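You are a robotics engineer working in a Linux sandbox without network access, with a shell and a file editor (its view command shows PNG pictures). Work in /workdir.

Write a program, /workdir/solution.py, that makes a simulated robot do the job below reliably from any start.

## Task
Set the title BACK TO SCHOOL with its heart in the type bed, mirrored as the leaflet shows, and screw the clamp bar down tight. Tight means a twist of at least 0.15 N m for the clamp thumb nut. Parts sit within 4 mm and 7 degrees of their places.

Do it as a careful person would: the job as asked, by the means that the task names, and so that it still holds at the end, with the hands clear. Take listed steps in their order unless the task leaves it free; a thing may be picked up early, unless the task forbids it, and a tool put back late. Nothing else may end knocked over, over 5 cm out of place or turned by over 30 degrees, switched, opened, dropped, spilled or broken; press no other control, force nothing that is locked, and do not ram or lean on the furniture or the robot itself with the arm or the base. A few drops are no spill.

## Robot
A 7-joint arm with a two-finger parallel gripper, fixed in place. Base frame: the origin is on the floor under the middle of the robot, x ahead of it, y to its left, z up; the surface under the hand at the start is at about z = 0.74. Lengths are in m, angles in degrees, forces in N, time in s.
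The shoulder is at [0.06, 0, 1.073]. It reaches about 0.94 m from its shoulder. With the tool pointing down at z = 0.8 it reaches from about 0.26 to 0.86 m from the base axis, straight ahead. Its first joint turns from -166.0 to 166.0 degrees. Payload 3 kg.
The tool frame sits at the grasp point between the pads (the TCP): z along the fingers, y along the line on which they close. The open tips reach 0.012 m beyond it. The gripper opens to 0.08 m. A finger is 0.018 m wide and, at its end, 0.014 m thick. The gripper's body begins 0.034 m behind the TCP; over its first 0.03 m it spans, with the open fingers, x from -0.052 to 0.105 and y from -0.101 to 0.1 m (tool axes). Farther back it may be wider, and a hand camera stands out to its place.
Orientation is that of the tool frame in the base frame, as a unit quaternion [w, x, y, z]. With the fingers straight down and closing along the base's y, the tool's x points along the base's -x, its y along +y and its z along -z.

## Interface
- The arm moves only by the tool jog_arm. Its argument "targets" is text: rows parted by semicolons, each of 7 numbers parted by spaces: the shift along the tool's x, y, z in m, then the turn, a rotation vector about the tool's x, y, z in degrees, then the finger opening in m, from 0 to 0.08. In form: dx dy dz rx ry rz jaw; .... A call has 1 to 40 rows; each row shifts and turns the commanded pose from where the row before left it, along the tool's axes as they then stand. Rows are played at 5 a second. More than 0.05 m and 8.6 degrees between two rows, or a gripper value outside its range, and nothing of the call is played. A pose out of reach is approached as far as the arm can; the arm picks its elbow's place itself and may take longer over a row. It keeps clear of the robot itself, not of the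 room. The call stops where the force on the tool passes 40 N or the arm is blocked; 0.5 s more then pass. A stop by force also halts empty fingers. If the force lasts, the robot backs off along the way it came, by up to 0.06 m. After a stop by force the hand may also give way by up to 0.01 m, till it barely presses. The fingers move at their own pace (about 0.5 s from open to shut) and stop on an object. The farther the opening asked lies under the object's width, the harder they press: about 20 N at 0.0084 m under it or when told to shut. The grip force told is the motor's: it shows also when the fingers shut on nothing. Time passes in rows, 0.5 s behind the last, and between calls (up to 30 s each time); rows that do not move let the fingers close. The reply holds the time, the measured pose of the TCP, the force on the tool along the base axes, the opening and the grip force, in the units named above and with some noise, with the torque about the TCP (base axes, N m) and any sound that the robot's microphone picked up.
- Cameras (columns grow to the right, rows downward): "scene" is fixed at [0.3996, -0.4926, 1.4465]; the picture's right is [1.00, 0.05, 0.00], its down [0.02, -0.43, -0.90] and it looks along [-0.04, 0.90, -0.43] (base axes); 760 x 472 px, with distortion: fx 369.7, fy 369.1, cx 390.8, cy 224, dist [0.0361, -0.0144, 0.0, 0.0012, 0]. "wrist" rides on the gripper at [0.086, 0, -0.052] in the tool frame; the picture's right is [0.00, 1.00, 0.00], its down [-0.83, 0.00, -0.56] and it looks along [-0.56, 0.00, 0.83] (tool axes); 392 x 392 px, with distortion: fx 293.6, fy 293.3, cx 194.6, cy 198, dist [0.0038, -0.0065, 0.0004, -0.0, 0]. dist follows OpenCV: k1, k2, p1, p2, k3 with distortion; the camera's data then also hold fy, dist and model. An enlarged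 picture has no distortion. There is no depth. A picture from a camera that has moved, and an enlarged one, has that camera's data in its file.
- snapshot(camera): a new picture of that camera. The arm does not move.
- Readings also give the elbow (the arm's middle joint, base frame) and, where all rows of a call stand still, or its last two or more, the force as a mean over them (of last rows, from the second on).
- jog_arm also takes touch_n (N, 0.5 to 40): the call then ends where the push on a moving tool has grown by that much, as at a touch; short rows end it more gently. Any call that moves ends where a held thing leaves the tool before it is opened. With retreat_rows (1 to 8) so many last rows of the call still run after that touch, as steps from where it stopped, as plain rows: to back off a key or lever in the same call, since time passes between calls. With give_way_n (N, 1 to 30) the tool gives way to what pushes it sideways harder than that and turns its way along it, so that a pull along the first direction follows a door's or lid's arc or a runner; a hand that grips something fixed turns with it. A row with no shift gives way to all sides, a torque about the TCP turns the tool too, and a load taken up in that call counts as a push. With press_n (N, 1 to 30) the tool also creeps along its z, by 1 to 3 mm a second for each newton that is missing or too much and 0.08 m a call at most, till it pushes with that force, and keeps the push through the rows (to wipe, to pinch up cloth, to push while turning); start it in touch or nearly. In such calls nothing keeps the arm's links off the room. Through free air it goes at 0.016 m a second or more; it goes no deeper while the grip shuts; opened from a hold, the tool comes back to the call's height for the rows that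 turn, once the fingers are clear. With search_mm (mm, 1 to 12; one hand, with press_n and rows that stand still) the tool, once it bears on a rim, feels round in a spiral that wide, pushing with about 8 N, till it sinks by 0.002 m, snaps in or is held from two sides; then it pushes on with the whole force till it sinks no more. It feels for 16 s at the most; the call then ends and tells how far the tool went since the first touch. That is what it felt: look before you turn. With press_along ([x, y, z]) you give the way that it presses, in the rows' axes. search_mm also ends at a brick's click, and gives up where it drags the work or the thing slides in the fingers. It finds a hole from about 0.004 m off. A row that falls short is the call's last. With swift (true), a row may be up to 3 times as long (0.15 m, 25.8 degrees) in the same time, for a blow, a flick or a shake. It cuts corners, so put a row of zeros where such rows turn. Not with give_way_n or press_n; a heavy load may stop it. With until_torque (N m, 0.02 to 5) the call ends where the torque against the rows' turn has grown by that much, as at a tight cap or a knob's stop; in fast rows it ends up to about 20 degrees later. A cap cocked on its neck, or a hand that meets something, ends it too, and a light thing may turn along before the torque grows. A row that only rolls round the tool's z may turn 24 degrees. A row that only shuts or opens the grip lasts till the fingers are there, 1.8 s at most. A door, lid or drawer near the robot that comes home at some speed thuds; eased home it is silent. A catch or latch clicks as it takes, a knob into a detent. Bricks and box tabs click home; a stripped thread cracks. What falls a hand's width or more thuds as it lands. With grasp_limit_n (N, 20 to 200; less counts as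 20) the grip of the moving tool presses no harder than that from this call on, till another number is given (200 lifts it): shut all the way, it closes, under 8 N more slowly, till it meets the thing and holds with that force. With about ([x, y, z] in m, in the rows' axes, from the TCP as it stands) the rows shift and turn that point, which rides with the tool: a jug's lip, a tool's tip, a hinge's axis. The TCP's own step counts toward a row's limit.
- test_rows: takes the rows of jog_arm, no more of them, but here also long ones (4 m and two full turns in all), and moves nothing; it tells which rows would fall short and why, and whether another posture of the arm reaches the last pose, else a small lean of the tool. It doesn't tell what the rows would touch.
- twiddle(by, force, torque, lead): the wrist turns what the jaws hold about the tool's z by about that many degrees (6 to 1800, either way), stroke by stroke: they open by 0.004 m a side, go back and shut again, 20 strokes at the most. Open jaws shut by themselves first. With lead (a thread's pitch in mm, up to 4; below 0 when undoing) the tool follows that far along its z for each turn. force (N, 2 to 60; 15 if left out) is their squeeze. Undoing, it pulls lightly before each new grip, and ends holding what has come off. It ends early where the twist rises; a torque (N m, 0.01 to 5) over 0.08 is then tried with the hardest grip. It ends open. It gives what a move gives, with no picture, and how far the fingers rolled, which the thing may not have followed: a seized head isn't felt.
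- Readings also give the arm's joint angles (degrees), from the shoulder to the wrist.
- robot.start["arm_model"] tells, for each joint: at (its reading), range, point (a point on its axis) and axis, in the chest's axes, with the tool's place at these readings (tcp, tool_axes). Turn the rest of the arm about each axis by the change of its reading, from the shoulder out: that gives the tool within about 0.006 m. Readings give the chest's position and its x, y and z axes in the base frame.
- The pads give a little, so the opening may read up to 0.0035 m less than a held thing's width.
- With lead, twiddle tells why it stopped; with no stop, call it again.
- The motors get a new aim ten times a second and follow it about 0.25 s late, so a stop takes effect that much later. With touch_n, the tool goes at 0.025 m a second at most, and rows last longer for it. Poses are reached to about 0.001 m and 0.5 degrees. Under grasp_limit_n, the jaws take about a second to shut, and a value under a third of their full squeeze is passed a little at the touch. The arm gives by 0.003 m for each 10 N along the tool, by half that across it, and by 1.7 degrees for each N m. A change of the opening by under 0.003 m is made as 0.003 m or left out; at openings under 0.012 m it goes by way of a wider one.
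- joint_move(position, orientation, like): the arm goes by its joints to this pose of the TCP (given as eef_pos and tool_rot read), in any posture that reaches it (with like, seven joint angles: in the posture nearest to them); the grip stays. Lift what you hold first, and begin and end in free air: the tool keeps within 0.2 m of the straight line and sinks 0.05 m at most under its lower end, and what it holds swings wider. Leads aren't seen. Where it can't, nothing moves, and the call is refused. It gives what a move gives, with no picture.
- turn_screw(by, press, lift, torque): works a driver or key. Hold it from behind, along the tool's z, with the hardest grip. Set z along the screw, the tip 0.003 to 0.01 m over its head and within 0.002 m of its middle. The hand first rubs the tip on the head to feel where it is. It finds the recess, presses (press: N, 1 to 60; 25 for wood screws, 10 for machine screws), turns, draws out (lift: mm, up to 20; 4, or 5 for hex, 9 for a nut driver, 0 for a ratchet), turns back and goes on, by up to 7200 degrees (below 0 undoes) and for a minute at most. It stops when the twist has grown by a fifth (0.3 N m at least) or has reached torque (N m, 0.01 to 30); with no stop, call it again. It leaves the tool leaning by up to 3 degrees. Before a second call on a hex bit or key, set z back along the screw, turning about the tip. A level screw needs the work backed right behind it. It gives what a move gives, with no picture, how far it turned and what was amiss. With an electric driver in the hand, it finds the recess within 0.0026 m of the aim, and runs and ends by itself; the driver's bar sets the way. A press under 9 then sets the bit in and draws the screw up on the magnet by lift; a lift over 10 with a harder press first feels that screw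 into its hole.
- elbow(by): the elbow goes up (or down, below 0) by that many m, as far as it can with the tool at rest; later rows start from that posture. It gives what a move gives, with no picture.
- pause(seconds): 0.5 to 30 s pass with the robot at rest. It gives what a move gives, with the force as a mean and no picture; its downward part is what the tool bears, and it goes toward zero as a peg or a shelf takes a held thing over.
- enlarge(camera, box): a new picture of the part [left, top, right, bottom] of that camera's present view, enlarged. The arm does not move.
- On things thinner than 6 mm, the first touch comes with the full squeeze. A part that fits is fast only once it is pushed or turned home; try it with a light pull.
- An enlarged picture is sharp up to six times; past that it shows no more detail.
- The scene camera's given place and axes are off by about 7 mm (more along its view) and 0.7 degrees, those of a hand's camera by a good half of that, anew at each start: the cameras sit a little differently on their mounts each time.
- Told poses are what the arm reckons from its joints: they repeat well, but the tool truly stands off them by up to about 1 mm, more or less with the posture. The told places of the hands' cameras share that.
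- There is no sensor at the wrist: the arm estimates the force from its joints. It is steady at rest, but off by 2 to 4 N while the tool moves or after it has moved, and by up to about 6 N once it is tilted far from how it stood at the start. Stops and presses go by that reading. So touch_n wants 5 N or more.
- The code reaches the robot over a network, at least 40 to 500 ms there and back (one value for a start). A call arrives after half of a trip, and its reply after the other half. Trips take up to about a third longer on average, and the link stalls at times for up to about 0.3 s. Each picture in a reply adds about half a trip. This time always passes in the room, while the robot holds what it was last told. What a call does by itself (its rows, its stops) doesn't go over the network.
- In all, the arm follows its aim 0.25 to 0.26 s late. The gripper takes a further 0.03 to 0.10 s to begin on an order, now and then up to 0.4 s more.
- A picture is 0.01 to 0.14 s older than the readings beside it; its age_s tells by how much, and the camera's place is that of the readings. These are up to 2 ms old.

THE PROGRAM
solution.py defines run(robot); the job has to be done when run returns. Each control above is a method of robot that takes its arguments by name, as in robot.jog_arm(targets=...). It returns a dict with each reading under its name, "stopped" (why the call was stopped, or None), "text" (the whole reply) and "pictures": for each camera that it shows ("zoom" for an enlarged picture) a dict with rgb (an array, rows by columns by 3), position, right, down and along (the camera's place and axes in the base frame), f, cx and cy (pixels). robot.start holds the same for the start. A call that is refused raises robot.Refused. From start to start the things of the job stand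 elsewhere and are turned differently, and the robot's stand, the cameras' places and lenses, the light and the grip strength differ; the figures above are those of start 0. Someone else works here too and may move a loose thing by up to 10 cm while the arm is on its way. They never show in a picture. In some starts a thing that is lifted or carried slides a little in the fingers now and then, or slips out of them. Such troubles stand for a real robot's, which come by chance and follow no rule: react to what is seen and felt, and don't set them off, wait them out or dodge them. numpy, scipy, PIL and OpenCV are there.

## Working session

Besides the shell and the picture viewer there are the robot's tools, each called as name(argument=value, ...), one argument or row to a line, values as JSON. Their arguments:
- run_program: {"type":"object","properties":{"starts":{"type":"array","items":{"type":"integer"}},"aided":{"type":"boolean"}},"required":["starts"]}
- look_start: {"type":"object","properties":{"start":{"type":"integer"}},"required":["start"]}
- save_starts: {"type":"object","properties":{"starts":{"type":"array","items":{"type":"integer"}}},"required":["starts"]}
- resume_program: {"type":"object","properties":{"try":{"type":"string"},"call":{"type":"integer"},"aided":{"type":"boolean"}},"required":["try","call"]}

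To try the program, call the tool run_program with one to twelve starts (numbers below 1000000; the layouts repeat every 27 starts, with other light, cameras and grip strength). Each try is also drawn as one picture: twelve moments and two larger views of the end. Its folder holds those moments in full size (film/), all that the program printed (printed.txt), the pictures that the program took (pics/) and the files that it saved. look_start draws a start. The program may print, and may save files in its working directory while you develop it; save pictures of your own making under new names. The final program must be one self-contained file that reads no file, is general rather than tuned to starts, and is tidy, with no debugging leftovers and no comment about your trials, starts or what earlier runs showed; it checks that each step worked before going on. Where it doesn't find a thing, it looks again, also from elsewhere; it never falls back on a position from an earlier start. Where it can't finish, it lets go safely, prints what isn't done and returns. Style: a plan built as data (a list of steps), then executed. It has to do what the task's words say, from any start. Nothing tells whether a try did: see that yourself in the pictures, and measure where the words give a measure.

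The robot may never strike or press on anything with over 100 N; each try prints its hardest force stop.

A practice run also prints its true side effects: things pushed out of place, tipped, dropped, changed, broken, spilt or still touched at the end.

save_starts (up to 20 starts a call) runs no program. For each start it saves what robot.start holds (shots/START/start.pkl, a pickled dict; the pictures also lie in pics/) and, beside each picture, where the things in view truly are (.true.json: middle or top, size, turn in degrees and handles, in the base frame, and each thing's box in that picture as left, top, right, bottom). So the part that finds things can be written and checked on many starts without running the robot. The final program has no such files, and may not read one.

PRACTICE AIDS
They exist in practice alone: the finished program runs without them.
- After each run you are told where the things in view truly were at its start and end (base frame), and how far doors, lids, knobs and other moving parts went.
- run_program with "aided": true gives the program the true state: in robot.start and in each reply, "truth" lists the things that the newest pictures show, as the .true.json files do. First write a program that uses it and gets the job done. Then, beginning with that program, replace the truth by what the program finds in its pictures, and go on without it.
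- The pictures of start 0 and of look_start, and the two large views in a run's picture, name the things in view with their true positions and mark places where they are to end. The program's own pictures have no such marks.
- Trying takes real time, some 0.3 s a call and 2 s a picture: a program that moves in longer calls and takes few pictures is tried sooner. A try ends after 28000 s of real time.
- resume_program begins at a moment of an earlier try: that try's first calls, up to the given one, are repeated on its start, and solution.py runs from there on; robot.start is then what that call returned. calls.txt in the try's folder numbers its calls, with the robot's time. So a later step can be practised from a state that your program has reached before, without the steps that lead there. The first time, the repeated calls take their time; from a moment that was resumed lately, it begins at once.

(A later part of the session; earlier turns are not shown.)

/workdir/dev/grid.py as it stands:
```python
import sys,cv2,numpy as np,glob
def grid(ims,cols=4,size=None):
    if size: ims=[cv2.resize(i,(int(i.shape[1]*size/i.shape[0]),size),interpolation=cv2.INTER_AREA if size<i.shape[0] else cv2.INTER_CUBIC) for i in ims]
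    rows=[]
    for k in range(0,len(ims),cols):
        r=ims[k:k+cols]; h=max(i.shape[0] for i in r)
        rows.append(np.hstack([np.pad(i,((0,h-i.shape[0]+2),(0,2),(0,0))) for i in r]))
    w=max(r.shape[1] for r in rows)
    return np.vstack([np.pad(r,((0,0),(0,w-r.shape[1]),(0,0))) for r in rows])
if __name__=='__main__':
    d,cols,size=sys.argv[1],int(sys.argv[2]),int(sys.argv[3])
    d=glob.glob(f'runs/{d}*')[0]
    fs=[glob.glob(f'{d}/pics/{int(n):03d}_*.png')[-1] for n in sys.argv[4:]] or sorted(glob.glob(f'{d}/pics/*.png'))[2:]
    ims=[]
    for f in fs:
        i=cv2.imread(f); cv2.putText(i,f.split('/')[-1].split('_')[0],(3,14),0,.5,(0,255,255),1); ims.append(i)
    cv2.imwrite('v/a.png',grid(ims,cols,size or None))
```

View /workdir/v/a.png

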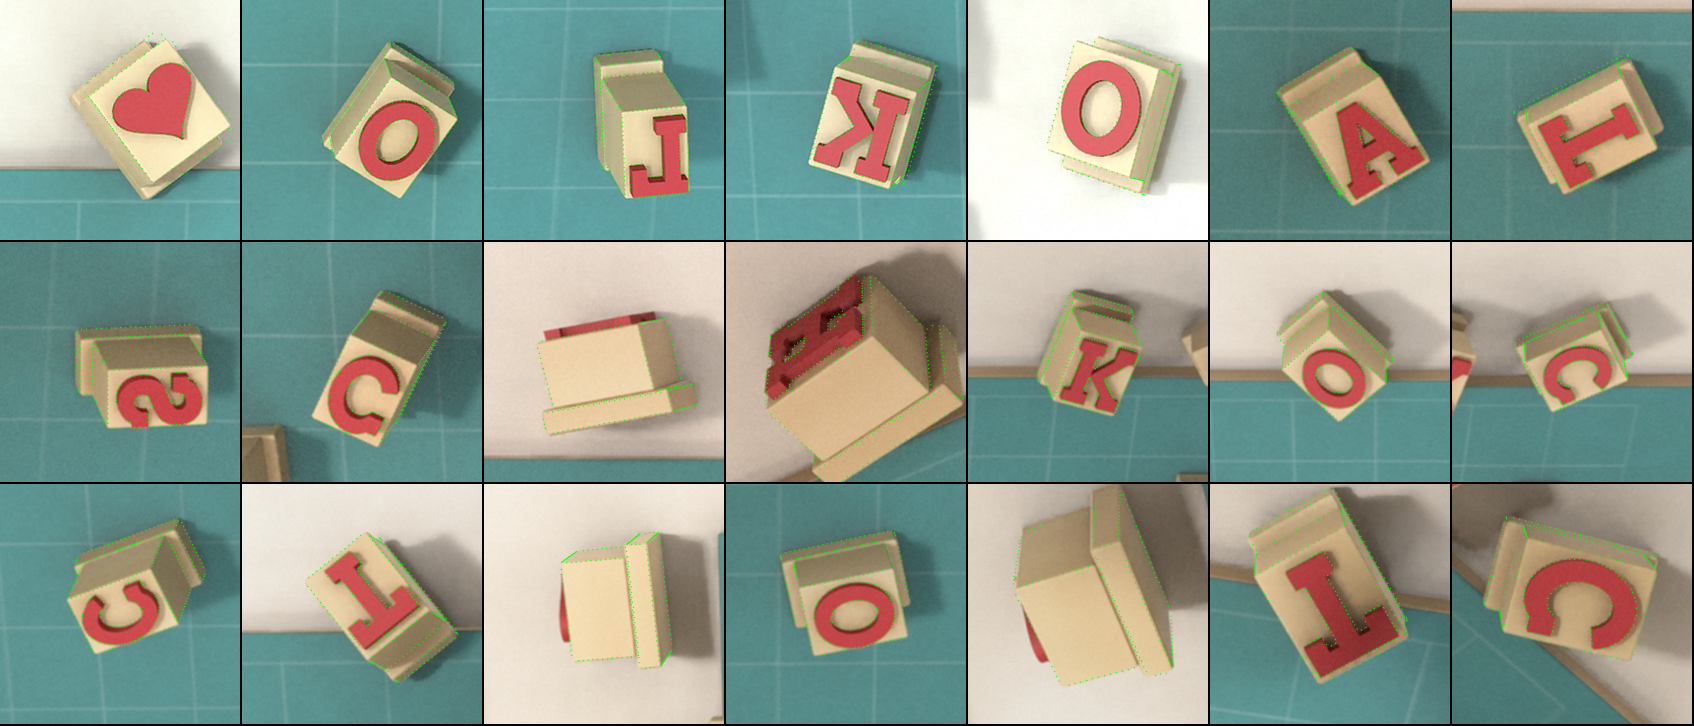

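```bash
cd /workdir && ls && wc -l src/*.py dev/*.py && cat build.py dev/hook.py dev/lib.py
```

```text
build.py
dev
mont.py
pics
runs
shots
solution.py
src
start0
tab.py
tab2.py
v
    31 src/00_head.py
    65 src/10_parts.py
   124 src/20_geometry.py
   164 src/30_vision.py
   205 src/40_shapes.py
   197 src/45_finding.py
   161 src/50_arm.py
   152 src/55_bench.py
   211 src/60_looking.py
   175 src/70_handling.py
    52 src/80_job.py
    41 src/90_plan.py
    33 dev/c1.py
     5 dev/c2.py
    70 dev/cal.py
    55 dev/fing.py
     6 dev/gl0.py
    21 dev/gl1.py
    25 dev/gl2.py
    17 dev/grid.py
    47 dev/hook.py
     9 dev/lay.py
    28 dev/lib.py
    26 dev/m1.py
    48 dev/m2.py
    25 dev/m3.py
    18 dev/mat.py
    21 dev/p1.py
    24 dev/p2.py
    31 dev/p3.py
    18 dev/p4.py
    51 dev/p5.py
    15 dev/p6.py
    48 dev/plib.py
    21 dev/q.py
    12 dev/q2.py
    11 dev/show.py
    13 dev/t1.py
    14 dev/t2.py
    26 dev/t3.py
    10 dev/t4.py
    11 dev/t5.py
    11 dev/t6.py
  2348 total
"""build.py [final] | [skip=a-b] [resume=RUN:STEP] [extra=file]"""
import sys,glob,pickle
o=dict(a.split('=') for a in sys.argv[1:] if '=' in a)
s=''.join(open(f).read() for f in sorted(glob.glob('src/*.py')))
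if 'final' in sys.argv: s=''.join(l for l in s.splitlines(True) if not l.rstrip().endswith('# DEV'))
else:
    s+=open('dev/hook.py').read()
    s+='SKIP = %r\n'%[k for r in o.get('skip','').split(',') if r for k in range(int(r.split('-')[0]),int(r.split('-')[-1])+1)]
    r=None
    if 'resume' in o:
        run,k=o['resume'].split(':'); d=glob.glob(f'runs/{run}*')[0]; st=pickle.load(open(d+'/states.pkl','rb'))[int(k)]; r=(int(k),pickle.dumps(st)); print(d,'call',st['call'])
    s+='RESUME = %r\n'%(r,)
    if 'extra' in o: s+=open(o['extra']).read()
compile(s,'solution.py','exec'); open('solution.py','w').write(s); print(len(s.splitlines()),'lines')


# ---- development hooks
import pickle, time, os
np.set_printoptions(precision=2, suppress=True, linewidth=200)
_D = {"n": 0, "log": open("notes.txt", "w"), "rec": open("rec.pkl", "wb"), "t0": time.time(), "clock": 0}
def md(T): return to_twist(T) * [1e3, 1e3, 1e3, 57.296, 57.296, 57.296]
def _f(a):
    if isinstance(a, Thing): return "%s@%s yaw %.1f tilt %.1f m %.2f%s" % (a.shape.name, (a.middle * 1000).round(1), heading(a.pose[:3, 0]), angle_between(a.pose[:3, 2], Z), a.match, "" if a.legible else " unread")
    if isinstance(a, (float, np.floating)): return "%.4g" % a
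    return str(a)
def note(*a): print("#%d" % _D["n"], *map(_f, a), file=_D["log"], flush=True)
_print = print
def print(*a, **k):
    _print(*a, **k)
    if not k: note("PRINT", *a)
class _R:
    def __init__(s, r): s._r = r; s.start = r.start; s.Refused = r.Refused
    def __getattr__(s, k):
        def call(**kw):
            _D["n"] += 1
            r = getattr(s._r, k)(**kw)
            _D["clock"] = r.get("clock", _D["clock"])
            pickle.dump((_D["n"], k, kw, {a: b for a, b in r.items() if a not in ("pictures",)}), _D["rec"]); _D["rec"].flush()
            if r.get("stopped") and k != "test_rows": note("stopped:", str(r["stopped"])[:150])
            if "would fall short" in r: note("short:", str(r["would fall short"])[:110])
            return r
        return call
def dev_robot(r): return _R(r)
def _pack(job):
    names = {id(s): k for k, s in dict(BLOCKS, bed=BED, bar=BAR, nut=NUT, chip=CHIP, lump=LUMP).items()}
    b = job.bench
    return dict(corr=job.arm.correction, cast=job.arm.cast, bias=job.arm.bias, aim=job.arm.aim, mat=b and b.mat, things=b and [(names[id(t.shape)], t.pose, t.match, t.legible, t.placed) for t in b.things],
                set={k: b.things.index(t) for k, t in job.set.items() if t in b.things}, call=_D["n"])
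def _unpack(job, s):
    shapes = dict(BLOCKS, bed=BED, bar=BAR, nut=NUT, chip=CHIP, lump=LUMP)
    job.arm.correction, job.arm.cast, job.arm.bias, job.arm.aim = s["corr"], s["cast"], s["bias"], s["aim"]
    job.bench = Bench(s["mat"]); job.bench.things = [Thing(shapes[t[0]], *t[1:]) for t in s["things"]]
    job.set = {k: job.bench.things[i] for k, i in s["set"].items()}; _D["n"] = s["call"]
_S = {}
def dev_step(job, number, step):
    if RESUME:
        if number < RESUME[0]: return True
        if number == RESUME[0]: _unpack(job, pickle.loads(RESUME[1]))
    if number in SKIP: return True
    _S[number] = _pack(job); pickle.dump(_S, open("states.pkl", "wb"))
    note("=====", number, step and step.title, "robot %ds real %ds" % (_D["clock"], time.time() - _D["t0"]))
import sys,glob,pickle,json,time
sys.path.insert(0,'dev')
from grid import grid
for _f in sorted(glob.glob('src/*.py')): exec(compile(open(_f).read(),_f,'exec'))
np.set_printoptions(precision=2,suppress=True,linewidth=170)
def md(T): return to_twist(T)*[1e3,1e3,1e3,57.296,57.296,57.296]
def draw(v,items,k=2,gam=.7):
    im=cv2.resize((255*(v.rgb[:,:,::-1]/255.)**gam).astype('u1'),None,fx=k,fy=k,interpolation=cv2.INTER_CUBIC)
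    for sh,T in items:
        e=apply(inv(T),v.eye); P=apply(T,joined(sh.edges(e),sh.grooves(e))[0]); P=P[v.shows(P)]
        for u in v.project(P): cv2.circle(im,tuple(int(round(c)) for c in (u+.5)*k-.5),1 if k>1 else 0,(0,255,0),-1)
    return im
def loadlog(run): return pickle.load(open(glob.glob(f'runs/{run}*')[0]+'/log.pkl','rb'))
def note(*a): pass
def rdir(run): return glob.glob(f'runs/{run}*')[0]
def recs(run):
    f=open(rdir(run)+'/rec.pkl','rb'); R={}
    while True:
        try: n,k,kw,r=pickle.load(f); R[n]=(k,kw,r)
        except EOFError: return R
def states(run): return pickle.load(open(rdir(run)+'/states.pkl','rb'))
def pic(run,n):
    d=rdir(run); p=json.load(open(f'{d}/pics/{n:03d}_zoom.json')); p['rgb']=cv2.imread(f'{d}/pics/{n:03d}_zoom.png')[:,:,::-1]
    S=states(run); s=S[max(S)]; v=View(p,s['corr'],s['cast']); R=recs(run); v.o=[r[2]['opening'] for k,r in R.items() if k<n and 'opening' in r[2]][-1]
    v.screens=[(v.tool,*b) for b in finger_boxes(v.o)]; return v
def rect(v,T,half,res=.05e-3):
    a=np.arange(-half[0],half[0]+1e-9,res);b=np.arange(half[1],-half[1]-1e-9,-res)
    A,B=np.meshgrid(a,b); return sample(v.smooth,v.project(apply(T,np.dstack([A,B,0*A]))))[:,:,::-1].astype('u1').copy()
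```

```bash
cd /workdir && cat src/00_head.py src/10_parts.py src/20_geometry.py src/30_vision.py
```

```text
"""Sets BACK (heart) TO / SCHOOL, mirrored, in the type bed, lays the clamp bar on and screws it down."""

import copy
import itertools
from dataclasses import dataclass

import cv2
import numpy as np
from numpy.linalg import inv, norm
from scipy.ndimage import gaussian_filter1d
from scipy.spatial.transform import Rotation

MM = 0.001
X, Y, Z = np.eye(3)

CAMERA_MOUNT = np.array([[0, -0.826797, -0.5625, 0.08635],
                         [1, 0, 0, 0],
                         [0, -0.5625, 0.826797, -0.0519],
                         [0, 0, 0, 1]])


CAMERA_SLANT = 34.2
SHOULDER = np.array([0.06, 0.0, 1.073])
WRIST_BEHIND, WRIST_ASIDE = 0.207, 0.088
ROLL_MIDDLE = -45.0
NEAREST, LONGEST_STRETCH = 0.33, 0.716
PITCH_RANGE = (-25, 45)
JAW_OPEN, JAW_LOOKING = 0.08, 0.07
TABLE = 0.74


# --------------------------------------------------------------------------------------
# The kit and the hand (lengths in mm; a part's frame lies in the middle of its underside)
# --------------------------------------------------------------------------------------

# The raised, mirrored letters as seen from above: outlines and holes, in tenths of a mm.
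GLYPHS = {
    "A": "-26,100 -76,-62 -90,-62 -90,-100 -18,-100 -18,-62 -36,-62 -28,-36 28,-36 36,-62 18,-62 18,-100 "
         "90,-100 90,-62 76,-62 26,100 | 0,56 17,1 -17,1",
    "B": "70,100 -20,100 -38,95 -50,86 -61,72 -68,51 -68,31 -64,15 -54,1 -63,-12 -68,-24 -70,-39 -68,-56 "
         "-61,-75 -51,-87 -38,-96 -20,-100 70,-100 70,-62 52,-62 52,62 70,62 | 14,-18 14,-62 -16,-62 -24,-58 "
         "-29,-50 -30,-36 -25,-24 -15,-18 | 14,62 14,20 -13,20 -23,25 -28,34 -28,46 -23,56 -13,62",
    "C": "0,100 -24,98 -34,92 -48,81 -72,80 -72,37 -39,37 -22,55 -9,59 0,59 10,55 27,39 33,26 37,3 34,-22 "
         "26,-41 11,-55 -2,-59 -17,-57 -30,-47 -41,-30 -75,-43 -66,-65 -51,-83 -29,-96 -9,-100 8,-99 23,-95 "
         "38,-85 50,-74 68,-42 75,-8 74,15 64,52 42,81 17,97",
    "H": "-87,100 -87,62 -71,62 -71,-62 -87,-62 -87,-100 -19,-100 -19,-62 -35,-62 -35,-14 35,-14 35,-62 "
         "19,-62 19,-100 88,-100 88,-62 71,-62 71,62 88,62 88,100 19,100 19,62 35,62 35,22 -35,22 -35,62 "
         "-19,62 -19,100",
    "K": "-85,100 -85,62 -73,62 -17,4 -71,-62 -85,-62 -85,-100 -26,-100 -26,-62 29,3 29,-62 11,-62 11,-100 "
         "85,-100 85,-62 67,-62 67,62 85,62 85,100 11,100 11,62 29,62 29,8 -26,62 -26,100",
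    "L": "68,100 -5,100 -5,62 13,62 13,-62 -30,-62 -30,-25 -67,-25 -67,-100 68,-100 68,-62 50,-62 50,62 68,62",
    "O": "0,100 25,95 48,81 67,59 78,31 83,0 78,-31 67,-59 48,-81 25,-95 0,-100 -25,-95 -48,-81 -67,-59 "
         "-78,-31 -82,0 -78,31 -67,59 -48,81 -25,95 | 0,60 17,55 31,42 40,23 43,0 40,-23 31,-42 17,-55 0,-60 "
         "-17,-55 -31,-42 -40,-23 -43,0 -40,23 -31,42 -17,55",
    "S": "-8,100 -25,96 -43,83 -53,68 -65,68 -65,29 -25,29 -23,41 -19,50 -12,56 -2,60 11,58 20,47 20,39 10,29 "
         "-37,11 -51,0 -58,-11 -62,-22 -63,-45 -60,-62 -55,-73 -43,-86 -23,-97 -4,-100 23,-95 42,-82 53,-67 "
         "65,-67 65,-28 25,-28 22,-44 13,-57 4,-61 -7,-60 -17,-55 -21,-48 -22,-38 -17,-30 -9,-25 28,-11 46,1 "
         "53,10 59,24 61,53 53,76 39,90 16,99",
    "T": "80,100 -80,100 -80,38 -42,38 -42,62 -20,62 -20,-62 -38,-62 -38,-100 38,-100 38,-62 20,-62 20,62 "
         "42,62 42,38 80,38",
    "heart": "0,51 -9,66 -20,74 -33,79 -49,80 -62,78 -78,69 -91,53 -95,37 -93,23 -86,9 -76,-3 -22,-49 -11,-61 "
             "0,-80 11,-61 22,-49 76,-3 86,9 93,23 95,37 91,53 78,69 62,78 49,80 33,79 20,74 9,66",
    "E": "70,100 -70,100 -70,40 -34,40 -34,62 14,62 14,20 -32,20 -32,-16 14,-16 14,-62 -34,-62 -34,-38 "
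         "-70,-38 -70,-100 70,-100 70,-62 52,-62 52,62 70,62",
    "N": "88,100 30,100 -35,-30 -35,62 -19,62 -19,100 -87,100 -87,62 -71,62 -71,-100 -35,-100 35,30 35,-62 "
         "19,-62 19,-100 88,-100 88,-62 71,-62 71,62 88,62",
}
SIDE_BEARING = 1.25
FOOT_HALF, FOOT_TOP, BODY_HALF, BODY_TOP, GLYPH_TOP = 15.0, 5.0, 12.0, 21.0, 23.0

BED_HALF, BED_TOP, POCKET_FLOOR, POCKET_HALF = (125.0, 46.0), 16.5, 12.0, 15.5
POCKETS = {"long": (21.0, 68.0), "short": (-21.0, 55.0)}  # y of the middle line, half the length
STUD_X, STUD_RADIUS, STUD_TOP = 106.0, 3.0, 30.0
BAR_HALF, TAB_TOP, BACK_HALF, BAR_TOP, HOLE_RADIUS = (120.0, 8.0), 4.0, 86.0, 13.0, 3.5
MAT_HALF, MAT_TOP = (380.0, 160.0), 6.0
NUT_RADIUS, NUT_FACE, NUT_BORE, NUT_TOP = 11.0, 10.0, 3.28, 11.0

# Edges of a fingertip that the hand camera sees; y counts outward from the pad.
FINGER_LINES = [((8.53, 9.40, 9.80), (8.41, 9.43, -3.85)), ((7.98, 13.95, 10.28), (8.53, 9.40, 9.80)),
                ((8.53, 9.40, 9.80), (8.66, 0.81, 9.31)), ((8.57, 8.03, -5.77), (-9.28, 7.96, -5.87)),
                ((-8.56, 7.59, -5.79), (-8.71, -0.01, -5.51)), ((8.42, 14.31, 8.39), (8.44, 14.39, -5.79)),
                ((-9.28, 7.96, -5.87), (-10.18, 14.02, -16.40))]
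FINGER_BOXES = [((-9, 0, -6), (9, 14.4, 11.5)), ((-11.5, 7.5, -19), (11.5, 22, -6)),
                ((-11.5, 12, -34), (11.5, 28, -19))]
HAND_BOXES = [((-20, -101, -100), (20, 101, -34)), ((-52, -17, -92), (-20, 17, -43)),
              ((20, -15, -100), (107, 15, -58)), ((76, -15, -58), (100, 15, -44)),
              ((-60, -60, -260), (60, 60, -100))]

# Around the mat, in its frame (m): where parts may lie, and what the hand keeps out of (origin, lean, box).
WORK_AREA = ((-0.56, -0.44), (0.56, 0.18))
KEEP_OUT = {"leaflet": ((0, 0.18, 0), -27, (-0.27, 0, 0), (0.25, 0.1, 0.33)),
            "tray": ((0.48, 0, 0), 0, (0, -0.16, 0), (0.3, 0.16, 0.09)),
            "back wall": ((0, 0.36, 0), 0, (-1, 0, 0), (1, 0.1, 1)),
            "side wall": ((-0.66, 0, 0), 0, (-0.1, -1, 0), (0, 1, 1))}


# --------------------------------------------------------------------------------------
# Poses (4 x 4 matrices) and boxes
# --------------------------------------------------------------------------------------


def pose_of(position=(0, 0, 0), rotation=None):
    pose = np.eye(4)
    pose[:3, 3] = position
    if rotation is not None:
        pose[:3, :3] = rotation
    return pose


def turn(axis, degrees):
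    return Rotation.from_rotvec(np.radians(degrees) * np.asarray(axis, float)).as_matrix()


def from_twist(twist):
    return pose_of(twist[:3], Rotation.from_rotvec(twist[3:]).as_matrix())


def to_twist(pose):
    return np.r_[pose[:3, 3], Rotation.from_matrix(pose[:3, :3]).as_rotvec()]


def apply(pose, points):
    return np.asarray(points, float) @ pose[:3, :3].T + pose[:3, 3]


def shifted(pose, shift):
    return pose_of(shift) @ pose


def unit(vectors):
    return vectors / np.maximum(norm(vectors, axis=-1, keepdims=True), 1e-12)


def heading(vector):
    return np.degrees(np.arctan2(vector[1], vector[0]))


def wrap(angle, period=360.0):
    return (angle + period / 2) % period - period / 2


def angle_between(a, b):
    return np.degrees(np.arctan2(norm(np.cross(a, b)), np.dot(a, b)))


def swing(a, b):
    """The shortest rotation that takes direction a to direction b."""
    return turn(unit(np.cross(a, b)), angle_between(a, b))


def box_edges(low, high):
    """The twelve edges of a box, each with the normals of the two faces that meet there."""
    bounds, axes = np.array([low, high], float), np.eye(3)
    for along, i, j in itertools.product(range(3), (0, 1), (0, 1)):
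        a, b = (along + 1) % 3, (along + 2) % 3
        ends = bounds.copy()
        ends[:, a], ends[:, b] = bounds[i, a], bounds[j, b]
        yield ends, axes[a] * (2 * i - 1), axes[b] * (2 * j - 1)


def box_corners(low, high):
    return np.array(list(itertools.product(*zip(low, high))), float)


def box_distance(points, low, high):
    return norm(np.maximum(0, np.maximum(np.subtract(low, points), np.subtract(points, high))), axis=-1)


def behind_box(points, eye, low, high):
    """Tells for each point whether the box hides it from the eye."""
    way = eye - points
    way = np.where(np.abs(way) < 1e-9, 1e-9, way)
    a, b = (np.asarray(low) - points) / way, (np.asarray(high) - points) / way
    return np.maximum(np.minimum(a, b).max(1), 0) < np.minimum(np.maximum(a, b).min(1), 1)


def along_lines(lines, spacing, trim=0.0):
    """Sample points on straight lines, and the direction of the line at each."""
    points, tangents = [np.zeros((0, 3))], [np.zeros((0, 3))]
    for a, b in np.asarray(lines, float):
        length, way = norm(b - a), unit(b - a)
        count = max(1, round((length - 2 * trim) / spacing))
        at = trim + (np.arange(count) + 0.5) / count * (length - 2 * trim)
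        points.append(a + at[:, None] * way)
        tangents.append(np.tile(way, (count, 1)))
    return np.vstack(points), np.vstack(tangents)


def along_circle(centre, radius, count):
    angle = np.linspace(0, 2 * np.pi, count, endpoint=False)
    outward = np.c_[np.cos(angle), np.sin(angle), np.zeros(count)]
    return centre + radius * outward, np.cross(Z, outward)


def joined(*samples):
    return np.vstack([s[0] for s in samples]), np.vstack([s[1] for s in samples])


def box_gaps(first, second):
    """How far each box (pose, low, high) of one list is at least from each of another; below 0 they overlap."""
    def unpack(boxes):
        poses, lows, highs = (np.array(column) for column in zip(*boxes))
        axes = poses[:, :3, :3].transpose(0, 2, 1)
        return poses[:, :3, 3] + np.einsum("nk,nki->ni", (lows + highs) / 2, axes), axes, (highs - lows) / 2

    (centre_a, axes_a, half_a), (centre_b, axes_b, half_b) = unpack(first), unpack(second)
    apart = centre_b[None] - centre_a[:, None]
    gaps = norm(apart, axis=2) - norm(half_a, axis=1)[:, None] - norm(half_b, axis=1)
    i, j = np.nonzero(gaps < 0.04)
    crosses = np.cross(axes_a[i, :, None], axes_b[j, None]).reshape(-1, 9, 3)
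    ways = np.concatenate([axes_a[i], axes_b[j], unit(crosses + 1e-6 * Z)], axis=1)
    spans = np.concatenate([axes_a[i] * half_a[i, :, None], axes_b[j] * half_b[j, :, None]], axis=1)
    reach = np.abs(ways @ spans.transpose(0, 2, 1)).sum(2)
    gaps[i, j] = (np.abs(np.einsum("nwi,ni->nw", ways, apart[i, j])) - reach).max(1)
    return gaps


HALF_TURN = pose_of(rotation=turn(Z, 180))


# --------------------------------------------------------------------------------------
# Pictures, and fitting a shape's edges to them
# --------------------------------------------------------------------------------------


class View:
    """An undistorted picture with the pose of the camera that took it."""

    def __init__(self, picture, correction=np.eye(4), cast=0.0):
        self.rgb = np.asarray(picture["rgb"])
        self.size = np.array(self.rgb.shape[1::-1])
        self.f = picture["f"]
        self.centre = np.array([picture["cx"], picture["cy"]]) - 0.5
        u, _, v = np.linalg.svd(np.array([picture[k] for k in ("right", "down", "along")]).T)
        self.told = pose_of(picture["position"], u @ v)
        self.pose = self.told @ correction
        self.tool = self.told @ inv(CAMERA_MOUNT)
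        self.smooth = cv2.GaussianBlur(self.rgb.astype(np.float32), (0, 0), 0.7)
        logs = np.log(self.smooth + 8)
        self.redness = logs[..., 0] - logs[..., 1]
        self.warmth = logs[..., 1] - logs[..., 2] + 0.12 * (logs[..., 1] - np.log(200)) - cast
        self.red = self.redness > 0.58
        self.teal = (self.redness < -0.15) & (self.smooth[..., 1] > 30)
        self.brass = (self.warmth > 0.62) & ~self.red
        self.wood = (self.warmth > 0.21) & ~self.red & ~self.brass
        self.screens = []  # boxes (pose, low, high) that hide whatever lies behind them

    def behind(self, boxes):
        """The same view with more screens."""
        view = copy.copy(self)
        view.screens = self.screens + boxes
        return view

    @property
    def eye(self):
        return self.pose[:3, 3]

    def project(self, points):
        local = (np.asarray(points, float) - self.eye) @ self.pose[:3, :3]
        return local[..., :2] / np.maximum(local[..., 2:], 1e-3) * self.f + self.centre

    def onto_plane(self, pixels, point, normal=Z):
        flat = (np.asarray(pixels, float) - self.centre) / self.f
        rays = flat @ self.pose[:3, :2].T + self.pose[:3, 2]
        return self.eye + rays * (np.dot(point - self.eye, normal) / (rays @ normal))[..., None]

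    def shows(self, points, margin=3):
        points = np.atleast_2d(points)
        pixels = self.project(points)
        shown = ((pixels >= margin) & (pixels <= self.size - 1 - margin)).all(1)
        for pose, low, high in self.screens:
            back = inv(pose)
            shown &= ~behind_box(apply(back, points), apply(back, self.eye), low, high)
        return shown

    def outline(self, boxes):
        """The mask of the pixels that these boxes cover."""
        mask = np.zeros(self.rgb.shape[:2], np.uint8)
        for pose, low, high in boxes:
            pixels = np.clip(self.project(apply(pose, box_corners(low, high))), -2e4, 2e4)
            cv2.fillConvexPoly(mask, cv2.convexHull(np.round(pixels).astype(np.int32)), 1)
        return mask > 0

    def scale(self, point):
        """Pixels per metre at a point."""
        return self.f / max(0.02, np.dot(point - self.eye, self.pose[:3, 2]))


def sample(image, pixels):
    pixels = pixels.astype(np.float32)
    return cv2.remap(image, pixels[..., 0], pixels[..., 1], cv2.INTER_LINEAR, borderMode=cv2.BORDER_REPLICATE)


def blobs(mask, least=1):
    """The pixels (column, row) of each connected part of a mask, largest first."""
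    count, labels, stats, _ = cv2.connectedComponentsWithStats(mask.astype(np.uint8))
    order = sorted(range(1, count), key=lambda k: -stats[k, cv2.CC_STAT_AREA])
    return [np.argwhere(labels == k)[:, ::-1] for k in order if stats[k, cv2.CC_STAT_AREA] >= least]


class EdgeSearch:
    """The colour steps across a shape's edges, or the dark lines of its grooves, near where they are expected."""

    def __init__(self, view, shape, pose, reach, grooves):
        points, tangents = (shape.grooves if grooves else shape.edges)(apply(inv(pose), view.eye))
        shown = view.shows(apply(pose, points))
        self.view, self.points = view, points[shown]
        if not shown.any():
            return
        world = apply(pose, self.points)
        self.scales = view.f / ((world - view.eye) @ view.pose[:3, 2])
        self.pixels = view.project(world)
        along = unit(view.project(world + 1e-4 * tangents[shown] @ pose[:3, :3].T) - self.pixels)
        self.across = along[:, ::-1] * [1, -1]
        half = int(np.clip(reach * np.median(self.scales), 3, 80)) + 4
        offsets = np.arange(-half, half + 1.0)
        line = self.pixels[:, None] + self.across[:, None] * offsets[:, None]
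        colours = np.mean([sample(view.smooth, line + k * along[:, None]) for k in (-3, -1.5, 0, 1.5, 3)], axis=0)
        if grooves:
            width = max(0.8, 0.3 * MM * np.median(self.scales))
            step = np.maximum(0, np.diff(gaussian_filter1d(colours.sum(2), width), 2) * (1 + width**2))
        else:
            step = norm(colours[:, 2:] - colours[:, :-2], axis=2)
        before, here, after = step[:, :-2], step[:, 1:-1], step[:, 2:]
        peak = (here >= before) & (here > after)
        faint = 2.0 + 0.03 * colours.mean(axis=(1, 2))[:, None]
        strength = np.where(peak, here**2 / (here**2 + faint**2) * np.minimum(here / (8 * faint), 1) ** 0.5, 0)
        at = offsets[2:-2] + 0.5 * (before - after) / np.where(peak, before - 2 * here + after, -1e9)
        best = np.argsort(-strength, axis=1)[:, :8]
        self.strength = np.take_along_axis(strength, best, 1)
        self.at = np.take_along_axis(at, best, 1)

    def offsets(self, pose):
        return ((self.view.project(apply(pose, self.points)) - self.pixels) * self.across).sum(1)

    def match(self, pose, spread):
        """For each sample: how far off its edge lies, in pixels, and how surely there is one."""
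        gaps = self.at - self.offsets(pose)[:, None]
        width = np.maximum(spread * self.scales, 0.8)[:, None]
        weights = self.strength * np.exp(-0.5 * (gaps / width) ** 2)
        total = weights.sum(1)
        return (weights * gaps).sum(1) / (total + 1e-9), total / (total + 0.12)

    def slopes(self, pose):
        here = self.offsets(pose)
        return np.column_stack([(self.offsets(pose @ nudge) - here) / 1e-5 for nudge in NUDGES])


NUDGES = [from_twist(1e-5 * row) for row in np.eye(6)]


def fit_edges(views, shape, pose, doubt, spreads):
    """Moves a shape from a guessed pose until its edges lie on those in the views.

    doubt tells how far off the guess may be (mm along, then degrees about, the shape's axes);
    spreads tells, round by round, how far from its edge a sample may lie (mm).
    Returns the pose and the share of the shape's edges that the views bear out.
    """
    guess = pose
    stiffness = np.diag(1 / np.r_[np.multiply(doubt[:3], MM), np.radians(doubt[3:])] ** 2)
    support = 0.0
    for spread in np.multiply(spreads, MM):
        searches = [EdgeSearch(view, shape, pose, 3 * spread, grooves) for view in views for grooves in (False, True)]
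        searches = [search for search in searches if len(search.points)]
        if sum(len(search.points) for search in searches) < 20:
            return pose, 0.0
        slopes = [search.slopes(pose) for search in searches]
        for _ in range(5):
            matrix, pull, sureness = stiffness.copy(), stiffness @ to_twist(inv(pose) @ guess), []
            for search, slope in zip(searches, slopes):
                gap, sure = search.match(pose, spread)
                weight = sure / np.maximum(spread * search.scales, 1.0) ** 2
                matrix += slope.T @ (slope * weight[:, None])
                pull += slope.T @ (gap * weight)
                sureness.append(sure)
            pose = pose @ from_twist(np.linalg.solve(matrix, pull))
            support = float(np.concatenate(sureness).mean())
    return pose, support


def best_fit(views, shape, guesses, doubt, spreads):
    return max((fit_edges(views, shape, guess, doubt, spreads) for guess in guesses), key=lambda fit: fit[1])
```

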